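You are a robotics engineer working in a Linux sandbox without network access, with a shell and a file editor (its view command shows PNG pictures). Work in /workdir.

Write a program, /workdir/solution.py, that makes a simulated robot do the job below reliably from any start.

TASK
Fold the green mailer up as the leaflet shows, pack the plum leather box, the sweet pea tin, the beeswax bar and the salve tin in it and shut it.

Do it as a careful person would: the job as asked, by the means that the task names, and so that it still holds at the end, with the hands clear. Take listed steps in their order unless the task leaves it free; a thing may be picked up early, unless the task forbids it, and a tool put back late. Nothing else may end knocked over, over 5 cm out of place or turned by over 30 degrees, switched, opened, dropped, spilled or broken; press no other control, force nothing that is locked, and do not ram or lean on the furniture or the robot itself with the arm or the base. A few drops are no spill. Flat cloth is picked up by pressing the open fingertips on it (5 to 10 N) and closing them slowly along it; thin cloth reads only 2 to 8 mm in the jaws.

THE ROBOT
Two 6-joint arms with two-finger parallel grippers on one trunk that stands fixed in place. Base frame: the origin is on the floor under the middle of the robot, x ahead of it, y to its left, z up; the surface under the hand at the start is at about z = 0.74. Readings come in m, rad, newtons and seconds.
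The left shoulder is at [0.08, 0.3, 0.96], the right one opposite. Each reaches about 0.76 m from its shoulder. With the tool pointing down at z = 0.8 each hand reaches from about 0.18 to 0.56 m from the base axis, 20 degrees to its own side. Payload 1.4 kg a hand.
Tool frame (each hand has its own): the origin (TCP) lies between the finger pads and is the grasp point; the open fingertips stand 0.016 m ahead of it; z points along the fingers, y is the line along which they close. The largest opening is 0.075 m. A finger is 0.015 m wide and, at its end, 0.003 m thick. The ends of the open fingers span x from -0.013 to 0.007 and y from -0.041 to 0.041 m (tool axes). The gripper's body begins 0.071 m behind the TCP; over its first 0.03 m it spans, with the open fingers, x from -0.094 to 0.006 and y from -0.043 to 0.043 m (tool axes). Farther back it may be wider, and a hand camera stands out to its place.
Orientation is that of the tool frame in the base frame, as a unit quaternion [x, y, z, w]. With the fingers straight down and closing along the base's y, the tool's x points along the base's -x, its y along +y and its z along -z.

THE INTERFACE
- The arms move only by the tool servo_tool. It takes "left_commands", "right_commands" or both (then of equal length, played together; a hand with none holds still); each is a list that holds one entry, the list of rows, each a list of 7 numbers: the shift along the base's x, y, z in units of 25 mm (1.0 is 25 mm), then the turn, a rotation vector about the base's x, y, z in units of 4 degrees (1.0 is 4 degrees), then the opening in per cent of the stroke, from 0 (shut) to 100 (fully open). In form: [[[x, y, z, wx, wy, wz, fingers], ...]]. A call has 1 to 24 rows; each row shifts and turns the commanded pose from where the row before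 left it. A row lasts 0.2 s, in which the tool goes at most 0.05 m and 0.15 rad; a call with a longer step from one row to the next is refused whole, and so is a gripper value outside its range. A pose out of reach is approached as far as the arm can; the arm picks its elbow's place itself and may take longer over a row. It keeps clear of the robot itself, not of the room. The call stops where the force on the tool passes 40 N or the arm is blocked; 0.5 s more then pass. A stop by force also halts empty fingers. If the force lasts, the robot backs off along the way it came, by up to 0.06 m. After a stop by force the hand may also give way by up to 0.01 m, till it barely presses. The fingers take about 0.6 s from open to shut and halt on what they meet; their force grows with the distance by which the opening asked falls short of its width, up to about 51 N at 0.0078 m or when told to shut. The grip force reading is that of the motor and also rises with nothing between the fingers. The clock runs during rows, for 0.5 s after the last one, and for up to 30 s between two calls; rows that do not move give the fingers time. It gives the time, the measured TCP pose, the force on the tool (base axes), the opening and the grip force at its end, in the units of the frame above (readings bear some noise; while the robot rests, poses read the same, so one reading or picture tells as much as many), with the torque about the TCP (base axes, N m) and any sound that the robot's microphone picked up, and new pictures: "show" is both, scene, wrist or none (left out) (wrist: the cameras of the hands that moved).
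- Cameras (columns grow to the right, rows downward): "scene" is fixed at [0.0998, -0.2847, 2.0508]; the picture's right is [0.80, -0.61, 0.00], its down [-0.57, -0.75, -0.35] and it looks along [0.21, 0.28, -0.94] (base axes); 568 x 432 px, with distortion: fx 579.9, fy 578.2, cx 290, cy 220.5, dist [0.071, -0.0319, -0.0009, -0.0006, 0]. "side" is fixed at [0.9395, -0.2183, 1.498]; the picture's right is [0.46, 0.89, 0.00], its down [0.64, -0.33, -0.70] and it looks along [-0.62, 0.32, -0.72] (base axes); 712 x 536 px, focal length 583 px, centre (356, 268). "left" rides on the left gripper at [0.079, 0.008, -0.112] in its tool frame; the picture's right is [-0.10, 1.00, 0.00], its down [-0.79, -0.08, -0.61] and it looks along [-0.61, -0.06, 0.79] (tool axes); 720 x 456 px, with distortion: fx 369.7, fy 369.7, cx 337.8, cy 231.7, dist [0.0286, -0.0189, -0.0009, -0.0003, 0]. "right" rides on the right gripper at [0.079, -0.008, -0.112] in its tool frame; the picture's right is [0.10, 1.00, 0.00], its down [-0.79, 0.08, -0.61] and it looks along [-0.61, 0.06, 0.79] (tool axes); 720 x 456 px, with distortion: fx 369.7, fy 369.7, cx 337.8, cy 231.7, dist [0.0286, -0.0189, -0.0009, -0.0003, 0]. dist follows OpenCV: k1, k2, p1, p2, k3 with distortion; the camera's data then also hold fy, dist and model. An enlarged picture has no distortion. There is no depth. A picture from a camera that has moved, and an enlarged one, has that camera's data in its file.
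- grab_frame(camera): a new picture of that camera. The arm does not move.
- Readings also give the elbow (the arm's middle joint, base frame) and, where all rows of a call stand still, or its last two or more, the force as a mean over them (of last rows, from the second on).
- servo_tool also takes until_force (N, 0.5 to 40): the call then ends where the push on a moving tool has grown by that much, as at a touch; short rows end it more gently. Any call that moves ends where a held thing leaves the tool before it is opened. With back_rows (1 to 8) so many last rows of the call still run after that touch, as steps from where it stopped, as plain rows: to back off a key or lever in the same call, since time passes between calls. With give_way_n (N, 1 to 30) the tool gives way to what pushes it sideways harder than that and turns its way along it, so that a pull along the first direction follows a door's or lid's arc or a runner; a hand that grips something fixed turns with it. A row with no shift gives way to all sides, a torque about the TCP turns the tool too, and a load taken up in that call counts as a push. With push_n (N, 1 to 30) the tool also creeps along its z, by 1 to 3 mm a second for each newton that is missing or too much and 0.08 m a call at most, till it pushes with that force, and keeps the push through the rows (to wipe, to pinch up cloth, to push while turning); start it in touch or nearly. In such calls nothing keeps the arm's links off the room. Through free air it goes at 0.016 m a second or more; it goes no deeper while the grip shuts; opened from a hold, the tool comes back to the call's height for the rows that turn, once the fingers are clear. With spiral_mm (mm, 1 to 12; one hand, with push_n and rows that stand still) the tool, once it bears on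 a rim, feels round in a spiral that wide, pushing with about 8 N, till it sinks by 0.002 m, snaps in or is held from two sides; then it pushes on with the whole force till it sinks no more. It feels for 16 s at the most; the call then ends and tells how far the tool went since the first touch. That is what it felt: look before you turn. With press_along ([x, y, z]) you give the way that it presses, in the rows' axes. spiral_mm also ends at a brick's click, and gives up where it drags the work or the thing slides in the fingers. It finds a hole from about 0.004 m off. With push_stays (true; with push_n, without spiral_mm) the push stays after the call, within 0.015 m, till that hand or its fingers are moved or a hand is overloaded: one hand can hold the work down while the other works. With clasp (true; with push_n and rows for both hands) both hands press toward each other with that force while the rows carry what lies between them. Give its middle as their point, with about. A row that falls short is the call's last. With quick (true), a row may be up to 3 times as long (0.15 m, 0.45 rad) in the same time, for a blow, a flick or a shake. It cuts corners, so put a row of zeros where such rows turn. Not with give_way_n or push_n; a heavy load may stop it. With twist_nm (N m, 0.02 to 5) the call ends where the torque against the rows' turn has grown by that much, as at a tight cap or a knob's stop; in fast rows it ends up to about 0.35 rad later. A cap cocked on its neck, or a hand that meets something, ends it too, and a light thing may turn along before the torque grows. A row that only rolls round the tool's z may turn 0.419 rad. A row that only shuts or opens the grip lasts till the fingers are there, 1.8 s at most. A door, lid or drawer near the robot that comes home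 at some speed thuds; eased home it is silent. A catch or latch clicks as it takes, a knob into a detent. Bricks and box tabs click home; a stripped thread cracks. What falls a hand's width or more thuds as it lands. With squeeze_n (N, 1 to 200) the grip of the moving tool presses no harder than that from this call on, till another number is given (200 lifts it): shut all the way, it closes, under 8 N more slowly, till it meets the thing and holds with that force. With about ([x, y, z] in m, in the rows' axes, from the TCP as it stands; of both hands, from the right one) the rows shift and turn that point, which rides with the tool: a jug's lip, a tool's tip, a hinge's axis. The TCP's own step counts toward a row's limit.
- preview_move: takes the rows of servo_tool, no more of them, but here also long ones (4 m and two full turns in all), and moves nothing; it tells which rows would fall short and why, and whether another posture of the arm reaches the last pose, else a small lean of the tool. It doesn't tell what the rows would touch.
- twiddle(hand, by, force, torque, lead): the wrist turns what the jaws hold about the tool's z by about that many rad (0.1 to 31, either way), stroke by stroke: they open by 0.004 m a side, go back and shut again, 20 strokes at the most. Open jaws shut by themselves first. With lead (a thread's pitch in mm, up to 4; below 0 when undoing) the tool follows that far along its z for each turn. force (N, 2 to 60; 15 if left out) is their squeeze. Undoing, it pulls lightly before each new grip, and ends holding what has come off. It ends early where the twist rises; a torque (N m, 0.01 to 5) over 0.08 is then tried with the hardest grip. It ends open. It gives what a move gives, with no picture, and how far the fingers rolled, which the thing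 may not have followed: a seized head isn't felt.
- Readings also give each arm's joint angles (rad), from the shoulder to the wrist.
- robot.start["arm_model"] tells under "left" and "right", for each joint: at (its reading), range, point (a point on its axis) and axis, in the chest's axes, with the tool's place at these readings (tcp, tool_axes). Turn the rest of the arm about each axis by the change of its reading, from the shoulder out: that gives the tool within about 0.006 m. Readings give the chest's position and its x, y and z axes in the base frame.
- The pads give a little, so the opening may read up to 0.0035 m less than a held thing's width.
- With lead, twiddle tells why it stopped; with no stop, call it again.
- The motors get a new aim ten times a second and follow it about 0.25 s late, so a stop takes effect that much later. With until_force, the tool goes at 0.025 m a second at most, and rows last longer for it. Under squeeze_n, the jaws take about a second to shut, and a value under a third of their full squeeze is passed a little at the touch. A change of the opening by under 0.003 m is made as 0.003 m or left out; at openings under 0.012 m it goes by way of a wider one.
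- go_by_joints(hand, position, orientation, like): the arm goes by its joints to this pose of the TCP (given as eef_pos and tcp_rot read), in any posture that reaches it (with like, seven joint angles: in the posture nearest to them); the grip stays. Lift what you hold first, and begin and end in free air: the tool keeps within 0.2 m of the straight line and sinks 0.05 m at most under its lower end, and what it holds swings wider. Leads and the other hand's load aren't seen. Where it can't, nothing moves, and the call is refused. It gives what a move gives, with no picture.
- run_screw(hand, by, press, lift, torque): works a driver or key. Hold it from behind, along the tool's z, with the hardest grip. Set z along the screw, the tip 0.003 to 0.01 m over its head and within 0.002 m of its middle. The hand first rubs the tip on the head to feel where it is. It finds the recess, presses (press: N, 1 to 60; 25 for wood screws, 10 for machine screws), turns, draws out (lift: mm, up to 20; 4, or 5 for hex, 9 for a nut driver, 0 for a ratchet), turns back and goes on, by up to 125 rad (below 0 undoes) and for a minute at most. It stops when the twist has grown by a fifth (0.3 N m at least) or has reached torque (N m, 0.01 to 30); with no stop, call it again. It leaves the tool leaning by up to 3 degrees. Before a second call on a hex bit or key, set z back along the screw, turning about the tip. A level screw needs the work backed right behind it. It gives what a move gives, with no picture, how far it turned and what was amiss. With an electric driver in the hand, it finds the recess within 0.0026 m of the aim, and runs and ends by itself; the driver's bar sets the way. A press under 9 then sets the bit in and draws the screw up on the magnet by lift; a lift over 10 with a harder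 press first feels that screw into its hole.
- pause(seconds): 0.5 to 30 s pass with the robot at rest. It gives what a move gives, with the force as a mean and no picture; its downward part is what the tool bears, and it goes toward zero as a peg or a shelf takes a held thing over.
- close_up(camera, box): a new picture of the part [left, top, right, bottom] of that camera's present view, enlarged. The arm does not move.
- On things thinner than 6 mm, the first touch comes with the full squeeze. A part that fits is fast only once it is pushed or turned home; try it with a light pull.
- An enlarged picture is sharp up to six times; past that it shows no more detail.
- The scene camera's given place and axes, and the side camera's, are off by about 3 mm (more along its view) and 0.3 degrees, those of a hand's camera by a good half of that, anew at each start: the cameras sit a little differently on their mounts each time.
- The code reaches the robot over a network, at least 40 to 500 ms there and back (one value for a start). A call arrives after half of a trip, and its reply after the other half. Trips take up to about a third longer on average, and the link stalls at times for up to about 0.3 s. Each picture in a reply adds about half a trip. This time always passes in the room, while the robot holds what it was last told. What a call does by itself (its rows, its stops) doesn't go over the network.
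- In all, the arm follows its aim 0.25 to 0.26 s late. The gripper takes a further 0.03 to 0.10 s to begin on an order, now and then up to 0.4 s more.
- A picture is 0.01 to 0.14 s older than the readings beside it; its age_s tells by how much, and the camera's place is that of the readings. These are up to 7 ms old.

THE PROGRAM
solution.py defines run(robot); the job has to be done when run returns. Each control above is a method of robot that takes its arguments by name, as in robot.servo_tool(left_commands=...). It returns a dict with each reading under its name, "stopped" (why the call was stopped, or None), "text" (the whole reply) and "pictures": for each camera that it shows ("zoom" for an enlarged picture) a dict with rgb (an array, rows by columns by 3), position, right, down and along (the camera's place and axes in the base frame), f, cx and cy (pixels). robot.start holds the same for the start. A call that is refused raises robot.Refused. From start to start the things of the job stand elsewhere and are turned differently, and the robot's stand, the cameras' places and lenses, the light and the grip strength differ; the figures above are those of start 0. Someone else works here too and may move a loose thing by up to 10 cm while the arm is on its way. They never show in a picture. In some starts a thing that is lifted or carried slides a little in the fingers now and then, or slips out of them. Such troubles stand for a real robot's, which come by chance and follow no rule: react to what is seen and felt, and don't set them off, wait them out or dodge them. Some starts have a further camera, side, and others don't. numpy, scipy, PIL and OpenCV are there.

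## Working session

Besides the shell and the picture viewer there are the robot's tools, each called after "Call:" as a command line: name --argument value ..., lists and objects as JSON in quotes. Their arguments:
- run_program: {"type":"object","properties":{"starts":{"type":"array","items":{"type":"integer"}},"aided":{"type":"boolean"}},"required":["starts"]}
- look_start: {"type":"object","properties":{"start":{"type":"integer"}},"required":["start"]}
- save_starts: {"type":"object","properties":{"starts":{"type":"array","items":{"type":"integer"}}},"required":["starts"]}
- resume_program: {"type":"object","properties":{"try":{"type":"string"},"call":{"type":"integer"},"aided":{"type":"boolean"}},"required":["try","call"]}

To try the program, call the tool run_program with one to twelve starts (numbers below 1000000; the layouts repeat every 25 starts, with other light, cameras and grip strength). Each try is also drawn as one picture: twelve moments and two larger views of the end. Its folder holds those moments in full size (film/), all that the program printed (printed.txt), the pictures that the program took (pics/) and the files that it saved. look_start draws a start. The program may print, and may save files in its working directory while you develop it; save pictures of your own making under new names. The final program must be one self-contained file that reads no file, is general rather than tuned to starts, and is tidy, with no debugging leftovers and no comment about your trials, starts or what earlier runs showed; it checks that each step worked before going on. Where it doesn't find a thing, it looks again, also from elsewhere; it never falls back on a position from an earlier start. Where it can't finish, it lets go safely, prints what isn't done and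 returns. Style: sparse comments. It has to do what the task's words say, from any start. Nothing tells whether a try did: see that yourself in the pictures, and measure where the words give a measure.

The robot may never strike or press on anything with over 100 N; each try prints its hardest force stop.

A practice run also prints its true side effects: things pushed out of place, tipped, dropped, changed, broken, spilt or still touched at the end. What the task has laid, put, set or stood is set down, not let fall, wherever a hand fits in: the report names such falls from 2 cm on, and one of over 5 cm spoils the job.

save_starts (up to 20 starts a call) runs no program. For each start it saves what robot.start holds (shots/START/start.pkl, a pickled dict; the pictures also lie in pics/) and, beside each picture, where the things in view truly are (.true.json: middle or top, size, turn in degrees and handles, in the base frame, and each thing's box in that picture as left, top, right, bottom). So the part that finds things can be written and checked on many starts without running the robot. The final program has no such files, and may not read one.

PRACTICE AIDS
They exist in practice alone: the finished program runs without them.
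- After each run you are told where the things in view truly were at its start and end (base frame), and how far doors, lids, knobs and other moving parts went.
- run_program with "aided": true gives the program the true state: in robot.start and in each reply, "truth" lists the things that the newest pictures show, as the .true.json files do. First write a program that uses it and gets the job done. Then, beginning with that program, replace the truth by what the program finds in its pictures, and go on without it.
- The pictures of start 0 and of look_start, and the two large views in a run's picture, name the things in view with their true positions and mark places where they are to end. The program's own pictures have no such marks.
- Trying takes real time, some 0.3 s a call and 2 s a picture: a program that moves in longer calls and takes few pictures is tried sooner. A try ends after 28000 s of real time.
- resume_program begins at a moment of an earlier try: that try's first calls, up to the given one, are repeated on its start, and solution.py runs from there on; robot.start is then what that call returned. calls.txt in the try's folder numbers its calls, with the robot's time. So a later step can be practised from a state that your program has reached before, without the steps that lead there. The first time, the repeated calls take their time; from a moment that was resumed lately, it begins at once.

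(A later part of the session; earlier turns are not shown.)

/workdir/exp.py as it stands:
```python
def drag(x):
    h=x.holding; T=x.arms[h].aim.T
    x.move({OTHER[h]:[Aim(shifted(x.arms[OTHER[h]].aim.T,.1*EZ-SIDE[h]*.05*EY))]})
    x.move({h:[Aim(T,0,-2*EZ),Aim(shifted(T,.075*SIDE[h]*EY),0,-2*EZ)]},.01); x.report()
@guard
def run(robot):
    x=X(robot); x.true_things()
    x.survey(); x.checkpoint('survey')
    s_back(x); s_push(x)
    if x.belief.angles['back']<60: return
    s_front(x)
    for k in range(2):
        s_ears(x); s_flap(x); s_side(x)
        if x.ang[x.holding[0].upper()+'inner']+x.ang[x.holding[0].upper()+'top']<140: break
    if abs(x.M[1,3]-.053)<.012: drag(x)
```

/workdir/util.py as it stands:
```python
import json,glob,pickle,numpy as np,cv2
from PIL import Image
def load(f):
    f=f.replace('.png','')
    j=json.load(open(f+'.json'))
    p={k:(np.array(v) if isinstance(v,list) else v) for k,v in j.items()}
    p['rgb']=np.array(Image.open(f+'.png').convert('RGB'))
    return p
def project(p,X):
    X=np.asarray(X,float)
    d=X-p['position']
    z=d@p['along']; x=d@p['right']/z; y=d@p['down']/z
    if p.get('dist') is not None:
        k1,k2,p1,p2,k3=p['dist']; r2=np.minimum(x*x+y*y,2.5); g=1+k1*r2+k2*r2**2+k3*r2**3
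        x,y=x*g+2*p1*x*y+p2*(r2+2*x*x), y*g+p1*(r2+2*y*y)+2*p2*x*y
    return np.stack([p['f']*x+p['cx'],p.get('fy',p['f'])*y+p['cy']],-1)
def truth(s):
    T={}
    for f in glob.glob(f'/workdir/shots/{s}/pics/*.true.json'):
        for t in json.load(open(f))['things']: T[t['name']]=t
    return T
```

```bash
cd /workdir; ls; wc -l src/*.py flow.py exp.py dry.py
```

```text
__pycache__
blank.py
cal1.pkl
cal1.py
cal2.py
cal3.pkl
cal3.py
cal4.py
cal5.py
cal6.py
cal7.py
dev.py
dry.py
exp.py
flow.py
geo.py
grip.py
ident.py
kin.py
last.sh
lg.sh
log.txt
ls_truth.py
mk.sh
mont.py
old
pics
plate.py
runs
shots
solution.py
src
start0
sub.py
t1.py
t2.py
t3.py
t4.py
t5.py
t6.py
t7.py
t8.py
t9.py
util.py
  140 src/a_core.py
   89 src/b_model.py
  245 src/c_space.py
  283 src/d_view.py
  175 src/e_motion.py
   38 src/f_sight.py
  449 src/g_work.py
   41 src/h_job.py
   97 src/x_base.py
   53 flow.py
   15 exp.py
   44 dry.py
 1669 total
```

```bash
cd /workdir; cat src/a_core.py src/b_model.py src/c_space.py
```

```text
from contextlib import suppress
from itertools import product

import cv2
import numpy as np
from scipy.spatial.transform import Rotation as Rot

HANDS = ('left', 'right')
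SIDE = {'left': 1, 'right': -1}
OTHER = {'left': 'right', 'right': 'left'}
EX, EY, EZ = np.eye(3)
TABLE_Z = 0.74
rad, deg = np.radians, np.degrees


class Failure(Exception):
    pass


class Stopped(Failure):
    pass


def mm(*values):
    return np.array(values, float) / 1000


def unit(v):
    return np.asarray(v, float) / np.linalg.norm(v)


def rot(axis, angle):
    return cv2.Rodrigues(np.asarray(axis, float) * float(angle))[0]


def rotvec(R):
    return Rot.from_matrix(R).as_rotvec()


def pose(R=np.eye(3), p=(0, 0, 0)):
    T = np.zeros(np.broadcast_shapes(np.shape(R)[:-2], np.shape(p)[:-1]) + (4, 4))
    T[..., :3, :3], T[..., :3, 3], T[..., 3, 3] = R, p, 1
    return T


def inv(T):
    return pose(T[:3, :3].T, -T[:3, :3].T @ T[:3, 3])


def apply(T, X):
    return np.asarray(X, float) @ T[:3, :3].T + T[:3, 3]


def hinge(point, axis, angle):
    R = rot(axis, angle)
    return pose(R, point - R @ point)


def shifted(T, by):
    return pose(p=by) @ T


def between(A, B, t):
    turn = rotvec(B[:3, :3] @ A[:3, :3].T)
    return pose(rot(turn, t) @ A[:3, :3], A[:3, 3] + t * (B[:3, 3] - A[:3, 3]))


def distance(A, B):
    return np.linalg.norm(A[:3, 3] - B[:3, 3]), np.linalg.norm(rotvec(A[:3, :3] @ B[:3, :3].T))


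def heading(T):
    return np.arctan2(T[1, 0], T[0, 0])


def steps(first, last, size):
    return np.linspace(first, last, max(2, int(np.ceil(abs(last - first) / size)) + 1))


Q_MIN = np.array([-2.583, -1.536, 0.035, -1.536, 0.035, -2.059])
Q_MAX = np.array([3.019, 2.059, 3.054, 1.536, 3.107, 2.059])
STIFFNESS = np.array([80, 80, 80, 10, 10, 10.0])
UPPER_ARM, FOREARM = 0.264, np.hypot(0.245, 0.06)
DOWN = np.diag([-1.0, 1.0, -1.0])
TIP = mm(0, 0, 16)
STROKE = 0.075


def joint_frames(hand, q):
    """Tool pose, and a point and the axis of each joint."""
    s = SIDE[hand]
    q0, q1, q2, q3, q4, q5 = np.moveaxis(q, -1, 0)[..., None]
    ahead = np.cos(q0) * EX - s * np.sin(q0) * EY
    across = np.cos(q0) * EY + s * np.sin(q0) * EX

    def slanted(angle):
        return np.sin(angle) * ahead + np.cos(angle) * EZ

    foot = 0 * ahead + (0.06, 0.3 * s, 0.96)
    shoulder = foot + 0.02 * ahead
    elbow = shoulder + UPPER_ARM * slanted(q1)
    top = elbow + 0.245 * slanted(q1 + q2) + 0.06 * slanted(q1 + q2 - np.pi / 2)
    down, forward = slanted(q1 + q2 + q3), slanted(q1 + q2 + q3 - np.pi / 2)
    wrist = top + 0.074 * down
    z, side = np.sin(q4) * down - s * np.cos(q4) * across, np.sin(q4) * across + s * np.cos(q4) * down
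    x, y = -np.cos(q5) * forward - s * np.sin(q5) * side, np.cos(q5) * side - s * np.sin(q5) * forward
    return (pose(np.stack([x, y, z], -1), wrist + 0.044 * x + 0.1663 * z),
            np.stack([foot, shoulder, elbow, top, wrist, wrist], -2),
            np.stack([0 * ahead - s * EZ, across, across, across, s * forward, -s * z], -2))


def give(hand, q, push):
    """How far the soft joints' aims must lead for the fingertips to exert this force."""
    T, points, axes = joint_frames(hand, q)
    tip = T[..., None, :3, :] @ (*TIP, 1)
    return np.cross(axes, tip - points) @ np.asarray(push, float) / STIFFNESS


def solve_joints(hand, T):
    """Elbow-up joint angles for tool poses; the elbow's angle is negative where the arm is too short."""
    s = SIDE[hand]
    x, y, z = np.moveaxis(T[..., :3, :] @ (-0.044, 0, -0.1663, 1) - (0.06, 0.3 * s, 0.96), -1, 0)
    yaw = np.arctan2(y, x)
    R = T[..., :3, :3] @ DOWN
    cos, sin = np.cos(yaw)[..., None], np.sin(yaw)[..., None]
    ahead, across = cos * R[..., 0, :] + sin * R[..., 1, :], cos * R[..., 1, :] - sin * R[..., 0, :]
    pitch = np.arctan2(ahead[..., 2], R[..., 2, 2])
    lean = -np.arcsin(np.clip(across[..., 2], -1, 1))
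    roll = np.arctan2(across[..., 0], across[..., 1])
    u, v = np.hypot(x, y) - 0.02 + 0.074 * np.sin(pitch), z + 0.074 * np.cos(pitch)
    c = (u * u + v * v - UPPER_ARM ** 2 - FOREARM ** 2) / (2 * UPPER_ARM * FOREARM)
    bend = np.arccos(np.clip(c, -1, 1))
    shoulder = np.arctan2(u, v) - np.arctan2(FOREARM * np.sin(bend), UPPER_ARM + FOREARM * np.cos(bend))
    elbow = np.where(c > 1, -c, bend + np.arctan2(0.06, 0.245))
    return np.stack([-s * yaw, shoulder, elbow, pitch + np.pi - shoulder - elbow, np.pi / 2 + s * lean, s * roll], -1)


def joint_room(q):
    """How far the joints are from their limits, and the elbow and the wrist from lying straight."""
    return np.min([np.minimum(q - Q_MIN, Q_MAX - q).min(-1), q[..., 2] - 0.5, q[..., 4] - 0.09], 0)


# The blank, in its own frame: origin under the middle of the floor, x toward the lid, y to the left.
CARD = 0.0028


class Panel:
    def __init__(self, parent, point, axis, outline, holes=()):
        self.parent, self.axis, self.point = parent, np.array(axis, float), mm(*point, 500 * CARD)
        self.rings = [np.array(ring, float) / 1000 for ring in (outline, *holes)]
        self.length = np.ptp(self.rings[0] @ self.axis[:2])
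        hull = cv2.convexHull(np.array(outline, np.float32))[:, 0] / 1000
        sides = np.roll(hull, -1, 0) - hull
        self.walls = np.c_[sides[:, 1], -sides[:, 0]] / np.linalg.norm(sides, axis=1)[:, None]
        self.limits = (self.walls * hull).sum(1)
        spots, normals = [], []
        for k, ring in enumerate(self.rings):
            ahead = np.roll(ring, -1, 0)
            sense = np.sign((ring[:, 0] * ahead[:, 1] - ring[:, 1] * ahead[:, 0]).sum()) * (-1 if k else 1)
            for a, b in zip(ring, ahead):
                n = int(round(np.linalg.norm(b - a) / 0.005))
                for t in (np.arange(n) + 0.5) / max(n, 1):
                    spots.append([*(a + t * (b - a)), 0])
                    normals.append(sense * unit([b[1] - a[1], a[0] - b[0], 0]))
        self.spots, self.normals = np.array(spots), np.array(normals)

    def beyond(self, flat):
        return (self.walls @ flat.T - self.limits[:, None]).max(0)


def make_panels():
    def both(half):
        return half + [(x, -y) for x, y in half[::-1]]

    def wide(half):
        return half + [(-x, y) for x, y in half[::-1]]

    slots = [[(a * 21.5, b * 98.8), (a * 49, b * 98.8), (a * 49, b * 104), (a * 21.5, b * 104)]
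             for a in (1, -1) for b in (1, -1)]
    panels = {
        'floor': Panel(None, (0, 0), EZ, both([(-66.5, 108.2), (66.5, 108.2)]), slots),
        'front': Panel('floor', (-66.5, 0), EY, both(
            [(-123.3, 2), (-124.8, 5.6), (-128.4, 9.5), (-134, 11.3), (-134, 105), (-66.5, 105)])),
        'back': Panel('floor', (66.5, 0), -EY, both([(66.5, 105), (134.2, 105)])),
        'lid': Panel('back', (134.2, 0), -EY, both([(134.2, 97.5), (263.5, 97.5)])),
        'tuck': Panel('lid', (263.5, 0), -EY, both(
            [(263.5, 91.8), (302, 91.8), (311, 90.3), (317.7, 86.5), (323.3, 78.8), (325, 70)]))}
    ear = [(70, 104.8), (70, 162.5), (73.5, 166.6), (116, 166.6), (129, 142.5), (131.3, 104.8)]
    for hand, s in SIDE.items():
        for name, parent, at, outline in (
                ('front ear', 'front', 104.8, [(-x, y) for x, y in ear]),
                ('back ear', 'back', 104.8, ear),
                ('outer', 'floor', 108.2, wide([(68, 108.2), (68, 176.3)])),
                ('top', hand + ' outer', 176.3, wide([(64, 176.3), (64, 183.1)])),
                ('inner', hand + ' top', 183.1, wide([(62.8, 183.1), (60.5, 248.3)])),
                ('wing', 'lid', 96, [(137, 96), (139, 106.5), (143, 115), (151, 126), (162.3, 136.3),
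                                     (191.8, 155.2), (235.8, 155.2), (257.6, 96)])):
            panels[f'{hand} {name}'] = Panel(parent, (0, s * at), s * EX, [(x, s * y) for x, y in outline])
    for name, panel in panels.items():
        outside = (panel.spots + 0.0007 * panel.normals)[:, :2]
        panel.cut = np.all([other.beyond(outside) > 0 for other in panels.values() if other is not panel], 0)
        panel.chain = [] if panel.parent is None else panels[panel.parent].chain + [name]
    return panels


PANELS = make_panels()
FOLDS = [name for name in PANELS if name != 'floor']


def panel_poses(M, angles):
    """Pose of each panel, from the floor's pose and the fold angles in degrees."""
    poses = {'floor': M}
    for name in FOLDS:
        panel = PANELS[name]
        poses[name] = poses[panel.parent] @ hinge(panel.point, panel.axis, rad(angles.get(name, 0)))
    return poses


def first_hit(eye, targets, poses, skip=None):
    """How far along each ray (1 at its target) the first panel lies."""
    nearest = np.full(len(targets), np.inf)
    for name, T in poses.items():
        if name != skip:
            start = (eye - T[:3, 3]) @ T[:3, :3]
            rays = (targets - eye) @ T[:3, :3]
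            t = (np.clip(start[2], 0, CARD) - start[2]) / (rays[:, 2] + 1e-12)
            hit = (t > 0) & (PANELS[name].beyond(start[:2] + t[:, None] * rays[:, :2]) < 0)
            nearest[hit] = np.minimum(nearest[hit], t[hit])
    return nearest


def finger_balls():
    """Rows of x, y (outward from the pad), z and radius in mm."""
    balls = []
    for z, r, n in ((14.5, 1.5, 3), (8, 2, 3), (0, 2.4, 4), (-10, 3, 5), (-22, 5, 5), (-36, 8, 5), (-52, 11, 5), (-64, 12, 5)):
        slant = max(-94, -6 - (16 - z) * 88 / 73)
        for t in np.linspace(0, 1, n):
            thick = max(min(r, 3), r * (1 - 0.4 * t))
            balls.append((6 - r + t * (slant + 1.5 * thick - 6 + r), thick, z, thick))
    return balls


def tool_balls(hand, finger, rail):
    """Centres, radii and the jaw that carries each."""
    eye = np.array([90, 8 * SIDE[hand], -122])
    balls = [(x, jaw * y, z, r, jaw) for x, y, z, r in finger for jaw in (1, -1)]
    balls += [(*ball, 0) for ball in rail]
    balls += [(-44, 0, -115, 32, 0), (-44, 0, -140, 33, 0), (-44, 0, -170, 42, 0), (*eye, 20, 0)]
    balls += [(*(eye * (t, t, 1)), 10, 0) for t in (0, 0.22, 0.44, 0.66)]
    balls = np.array(balls, float)
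    return balls[:, :3] / 1000, balls[:, 3] / 1000, balls[:, 4]


FINE = {hand: tool_balls(hand, finger_balls(),
                         [(x, y, -86, 15) for x in (-79, -56, -32, -9) for y in (-28, 0, 28)]
                         + [(x, y, -78, 7) for x in (-87, -1) for y in (-36, 36)]) for hand in HANDS}
COARSE = {hand: tool_balls(hand, [(-3, 2, 4, 13), (-17, 5, -22, 24), (-14, 10, -55, 25), (-48, 9, -50, 24), (-81, 11, -64, 19)],
                           [(x, y, -85, 28) for x in (-74, -14) for y in (-23, 23)]) for hand in HANDS}
LINK_RADII = mm(41, 42, 41, 35, 35, 35, 52, 52, 46, 38, 38, 38)


def body(hand, q, gap, model):
    """Centres and radii of balls that cover the hand and the arm, for several sets of joint angles."""
    centres, radii, jaws = model[hand]
    centres = centres + np.outer(jaws * gap / 2, EY)
    T, points, axes = joint_frames(hand, np.reshape(q, (-1, 6)))
    _, shoulder, elbow, top, wrist, _ = points.transpose(1, 0, 2)
    knee = elbow + (top - elbow) * 0.29 + np.cross(top - elbow, axes[:, 1]) * 0.175
    links = [wrist + 0.063 * SIDE[hand] * axes[:, 4], (wrist + top) / 2] + [top + t * (knee - top) for t in (0, 0.24, 0.48, 0.72, 1)]
    links += [(knee + elbow) / 2] + [elbow + t * (shoulder - elbow) for t in (0, 0.25, 0.5, 0.75)]
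    tool = centres @ T[:, :3, :3].transpose(0, 2, 1) + T[:, None, :3, 3]
    return np.concatenate([tool, np.stack(links, 1)], 1), np.r_[radii, LINK_RADII]


def box_distance(X, T, half):
    beyond = np.abs(apply(inv(T), X)) - half
    return np.linalg.norm(np.maximum(beyond, 0), axis=-1) + np.minimum(beyond.max(-1), 0)


STAND = [(pose(p=(0.025, 0, 0.82)), mm(135, 440, 30)), (pose(p=(-0.1, 0, 1.2)), mm(40, 40, 400))]
MARGINS = np.r_[np.clip(0.14 * np.linalg.norm(FINE['left'][0] - TIP, axis=1) - 0.003, -0.002, 0.014), np.full(len(LINK_RADII), 0.016)]
ARM_MARGIN, STAND_MARGIN = 0.024, 0.016
TIGHT = 60


def stand_room(X, radii):
    return np.min([(box_distance(X[:, :-3], *box) - radii[:-3]).min(1) for box in STAND], 0)


def apart(left, right):
    (X, a), (Y, b) = left, right
    return (np.linalg.norm(X[:, :, None] - Y[:, None], axis=-1) - a[:, None] - b).min((1, 2))


def overlap(X, radii, others):
    flat, (centres, sizes) = X.reshape(-1, 3).astype(np.float32), (np.float32(part) for part in others)
    room = np.sqrt(np.abs((flat ** 2).sum(1) + (centres ** 2).sum(1)[:, None] - 2 * centres @ flat.T)) - sizes[:, None]
    return (radii - room.min(0).reshape(X.shape[:2])).max(1)


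class Space:
    """What a hand keeps clear of: the table, panels, boxes, the robot's stand and the other arm.

    The arms keep apart both where they are and where their aims lead, as the robot's own check asks."""

    def __init__(self, panels, boxes=(), arm=None, lead=None):
        self.panels, self.boxes, self.arm, self.lead = panels, list(boxes), arm, lead

    def beside(self, hand, T, gap, push=(0, 0, 0)):
        q = solve_joints(hand, T)
        arm, lead = ((X[0], radii) for X, radii in (body(hand, a, gap, COARSE) for a in (q, q + give(hand, q, push))))
        return Space(self.panels, self.boxes, arm, lead)

    def room(self, X, reach):
        room = X[:, 2] - TABLE_Z
        for T, half in self.boxes:
            near = np.flatnonzero(X[:, 2] < T[2, 3] + np.abs(T[2, :3]) @ half + reach)
            room[near] = np.minimum(room[near], box_distance(X[near], T, half))
        for name, T in self.panels.items():
            off = np.abs(X @ T[:3, 2] - T[:3, 3] @ T[:3, 2] - CARD / 2) - CARD / 2
            near = np.flatnonzero(off < reach)
            flat = (X[near] - T[:3, 3]) @ T[:3, :2]
            beyond = PANELS[name].beyond(flat)
            room[near] = np.minimum(room[near], np.hypot(np.maximum(beyond, 0), np.maximum(off[near], 0)))
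        return room

    def pierced(self, hand, T, gap):
        """For sequences of tool poses: at which of them a finger has passed through a panel."""
        centres, _, jaws = FINE[hand]
        X = (centres + np.outer(jaws * gap / 2, EY)) @ np.swapaxes(T[..., :3, :3], -1, -2) + T[..., None, :3, 3]
        hits = np.zeros(X.shape[:-1], bool)[..., 1:, :]
        for name, frame in self.panels.items():
            local = apply(inv(frame), X) - CARD / 2 * EZ
            before, after = local[..., :-1, :, :], local[..., 1:, :, :]
            over = before[..., 2] * after[..., 2] < 0
            before, after = before[over], after[over]
            flat = (before + (after - before) * before[:, 2:] / (before - after)[:, 2:])[:, :2]
            hits[over] |= PANELS[name].beyond(flat) < 0.002
        return np.cumsum(hits.any(-1), -1) > 0

    def cost(self, hand, T, gap, extra=0.0, push=(0, 0, 0)):
        """Roughly the square, in mm, of how much room is missing at each tool pose; over TIGHT is too little."""
        q = solve_joints(hand, T)
        cost = (np.maximum(0.16 - joint_room(q), 0) * 75) ** 2
        live = np.flatnonzero(cost < 400)
        cost[cost >= 400] = 1e4
        if not len(live):
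            return cost
        places = [(q[live], self.arm)]
        if np.any(push) or self.arm and np.any(self.arm[0] != self.lead[0]):
            lead = q[live] + give(hand, q[live], push)
            cost[live] += (np.maximum(0.06 - joint_room(lead), 0) * 100) ** 2
            places.append((lead, self.lead))
        lack = np.zeros(len(live))
        for angles, other in places:
            X, radii = body(hand, angles, gap, COARSE)
            lack = np.maximum(lack, STAND_MARGIN - stand_room(X, radii))
            if other:
                lack = np.maximum(lack, overlap(X, radii, other) + ARM_MARGIN + extra)
        cost[live] += (800 * lack) ** 2
        live = live[cost[live] < 400]
        X, radii = body(hand, q[live], gap, FINE)
        reach = np.tile(radii + MARGINS + extra, len(live))
        lack = 1000 * np.maximum(reach - self.room(X.reshape(-1, 3), reach), 0).reshape(X.shape[:2])
        cost[live] += 0.7 * lack.max(1, initial=0) ** 2 + 0.15 * (lack ** 2).sum(1)
        return cost


def orientations():
    k = np.arange(190) + 0.5
    tilt, bearing = np.arccos(1 - 1.1 * k / len(k)), k * np.pi * (3 - 5 ** 0.5)
    leans = Rot.from_rotvec(np.c_[np.cos(bearing), np.sin(bearing), 0 * k] * tilt[:, None]).as_matrix()
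    return np.array([lean @ rot(EZ, roll) @ DOWN for lean in leans for roll in rad(np.arange(0, 360, 15))])


ORIENTATIONS = orientations()
JITTER = Rot.from_rotvec(np.r_[[[0, 0, 0]], np.random.default_rng(0).normal(0, rad(4), (120, 3))]).as_matrix()


class Station:
    """A moment of a stroke: place(R) gives the tool poses for orientations R, and what each costs."""

    def __init__(self, space, gap=0.0, push=(0, 0, 0), place=None):
        self.place, self.space, self.gap, self.push = place, space, gap, push


def steer(hand, stations):
    """Tool poses through the stations that keep the most room and turn little, and the worst cost among them."""
    options = [ORIENTATIONS] * len(stations)
    for _ in range(3):
        layers, total = [], None
        for station, R in zip(stations, options):
            T, wish = station.place(R)
            T, wish = T[wish < 200], wish[wish < 200]
            cost = station.space.cost(hand, T, station.gap, push=station.push)
            keep = np.flatnonzero(cost < 400)
            if not len(keep):
                return None, np.inf
            T, cost, own = T[keep], cost[keep], (cost + wish)[keep]
            came = None
            if layers:
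                now, last = (np.float32(deg(solve_joints(hand, poses))) for poses in (T, layers[-1][0]))
                turn = (now ** 2).sum(1)[:, None] + (last ** 2).sum(1) - 2 * now @ last.T
                through = total.astype(np.float32) + 0.02 * turn + 2 * np.maximum(turn - 26 ** 2, 0)
                came = through.argmin(1)
                own = own + through[np.arange(len(came)), came]
            layers.append((T, cost, came))
            total = own
        k, path, worst = total.argmin(), [], 0
        for T, cost, came in layers[::-1]:
            path.insert(0, T[k])
            worst = max(worst, cost[k])
            k = None if came is None else came[k]
        options = [JITTER @ T[:3, :3] for T in path]
    if np.abs(np.diff(solve_joints(hand, np.array(path)), axis=0)).max() > rad(32):
        worst = max(worst, 2 * TIGHT)
    return path, worst


def choose(hand, strokes, stations, wish):
    """The best of several whole strokes (stroke, station, 4, 4), and its worst cost."""
    worst, total = np.zeros(len(strokes)), np.array(wish, float)
    for k, station in enumerate(stations):
        live = np.flatnonzero(worst < 400)
        cost = station.space.cost(hand, strokes[live, k], station.gap, push=station.push)
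        worst[live] = np.maximum(worst[live], cost)
        total[live] += cost / len(stations)
    best = np.argmin(total + worst)
    return best, worst[best]


def joint_line(hand, A, B, step=0.02):
    a, b = solve_joints(hand, A), solve_joints(hand, B)
    shift, turn = distance(A, B)
    n = int(np.ceil(max(shift, 0.22 * turn, 0.2 * np.abs(a - b).max(), step) / step))
    return joint_frames(hand, a + np.arange(1, n + 1)[:, None] / n * (b - a))[0]


def route(hand, A, B, gaps, space, extra, tries):
    """A way between two tool poses that is clear for both openings of the jaws, as a list of poses, or None."""
    random = np.random.default_rng(1)
    cramped = {gap: 10 + 1.3 * space.cost(hand, np.array([A, B]), gap, extra) for gap in gaps}

    def clear(T):
        fade = np.clip(1.3 - np.linalg.norm(T[:, None, :3, 3] - [A[:3, 3], B[:3, 3]], axis=2) / 0.03, 0, 1)
        return all(np.all(space.cost(hand, T, gap, extra) < np.maximum((fade * ends).max(1), 20)) for gap, ends in cramped.items())

    def leg(C, D):
        line = np.concatenate([[C], joint_line(hand, C, D, 0.008)])
        return clear(line[::5]) and not any(space.pierced(hand, line, gap).any() for gap in gaps) and clear(line)

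    def exits(T):
        ways = (EZ, -T[:3, 2], unit(EZ / 2 - T[:3, 2]), unit(EZ + SIDE[hand] * EY), SIDE[hand] * EY, unit(EZ - EX))
        places = [shifted(T, length * way) for length in (0.04, 0.08, 0.13) for way in ways]
        return [T] + [C for C in places if clear(C[None]) and leg(T, C)]

    if leg(A, B):
        return list(joint_line(hand, A, B))
    starts, ends = exits(A), exits(B)
    ways = [(C, D) for C in starts for D in ends]
    ways.sort(key=lambda way: sum(distance(*pair)[0] for pair in zip((A, *way), (*way, B))))
    ways = ways[1:40]
    for k in range(tries):
        C, D = starts[random.integers(len(starts))], ends[random.integers(len(ends))]
        via = between(C, D, random.uniform(0.2, 0.8))
        spread = 0.03 + 0.0008 * k
        via = pose(rot(random.normal(0, 4 * spread, 3), 1) @ via[:3, :3],
                   via[:3, 3] + spread * (random.normal(0, 1, 3) + EZ + SIDE[hand] * EY / 2))
        if clear(via[None]):
            ways.append((C, via, D))
    for way in ways:
        if all(leg(C, D) for C, D in zip(way, way[1:])):
            return [T for C, D in zip((A, *way), (*way, B)) if C is not D for T in joint_line(hand, C, D)]
    return None
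```

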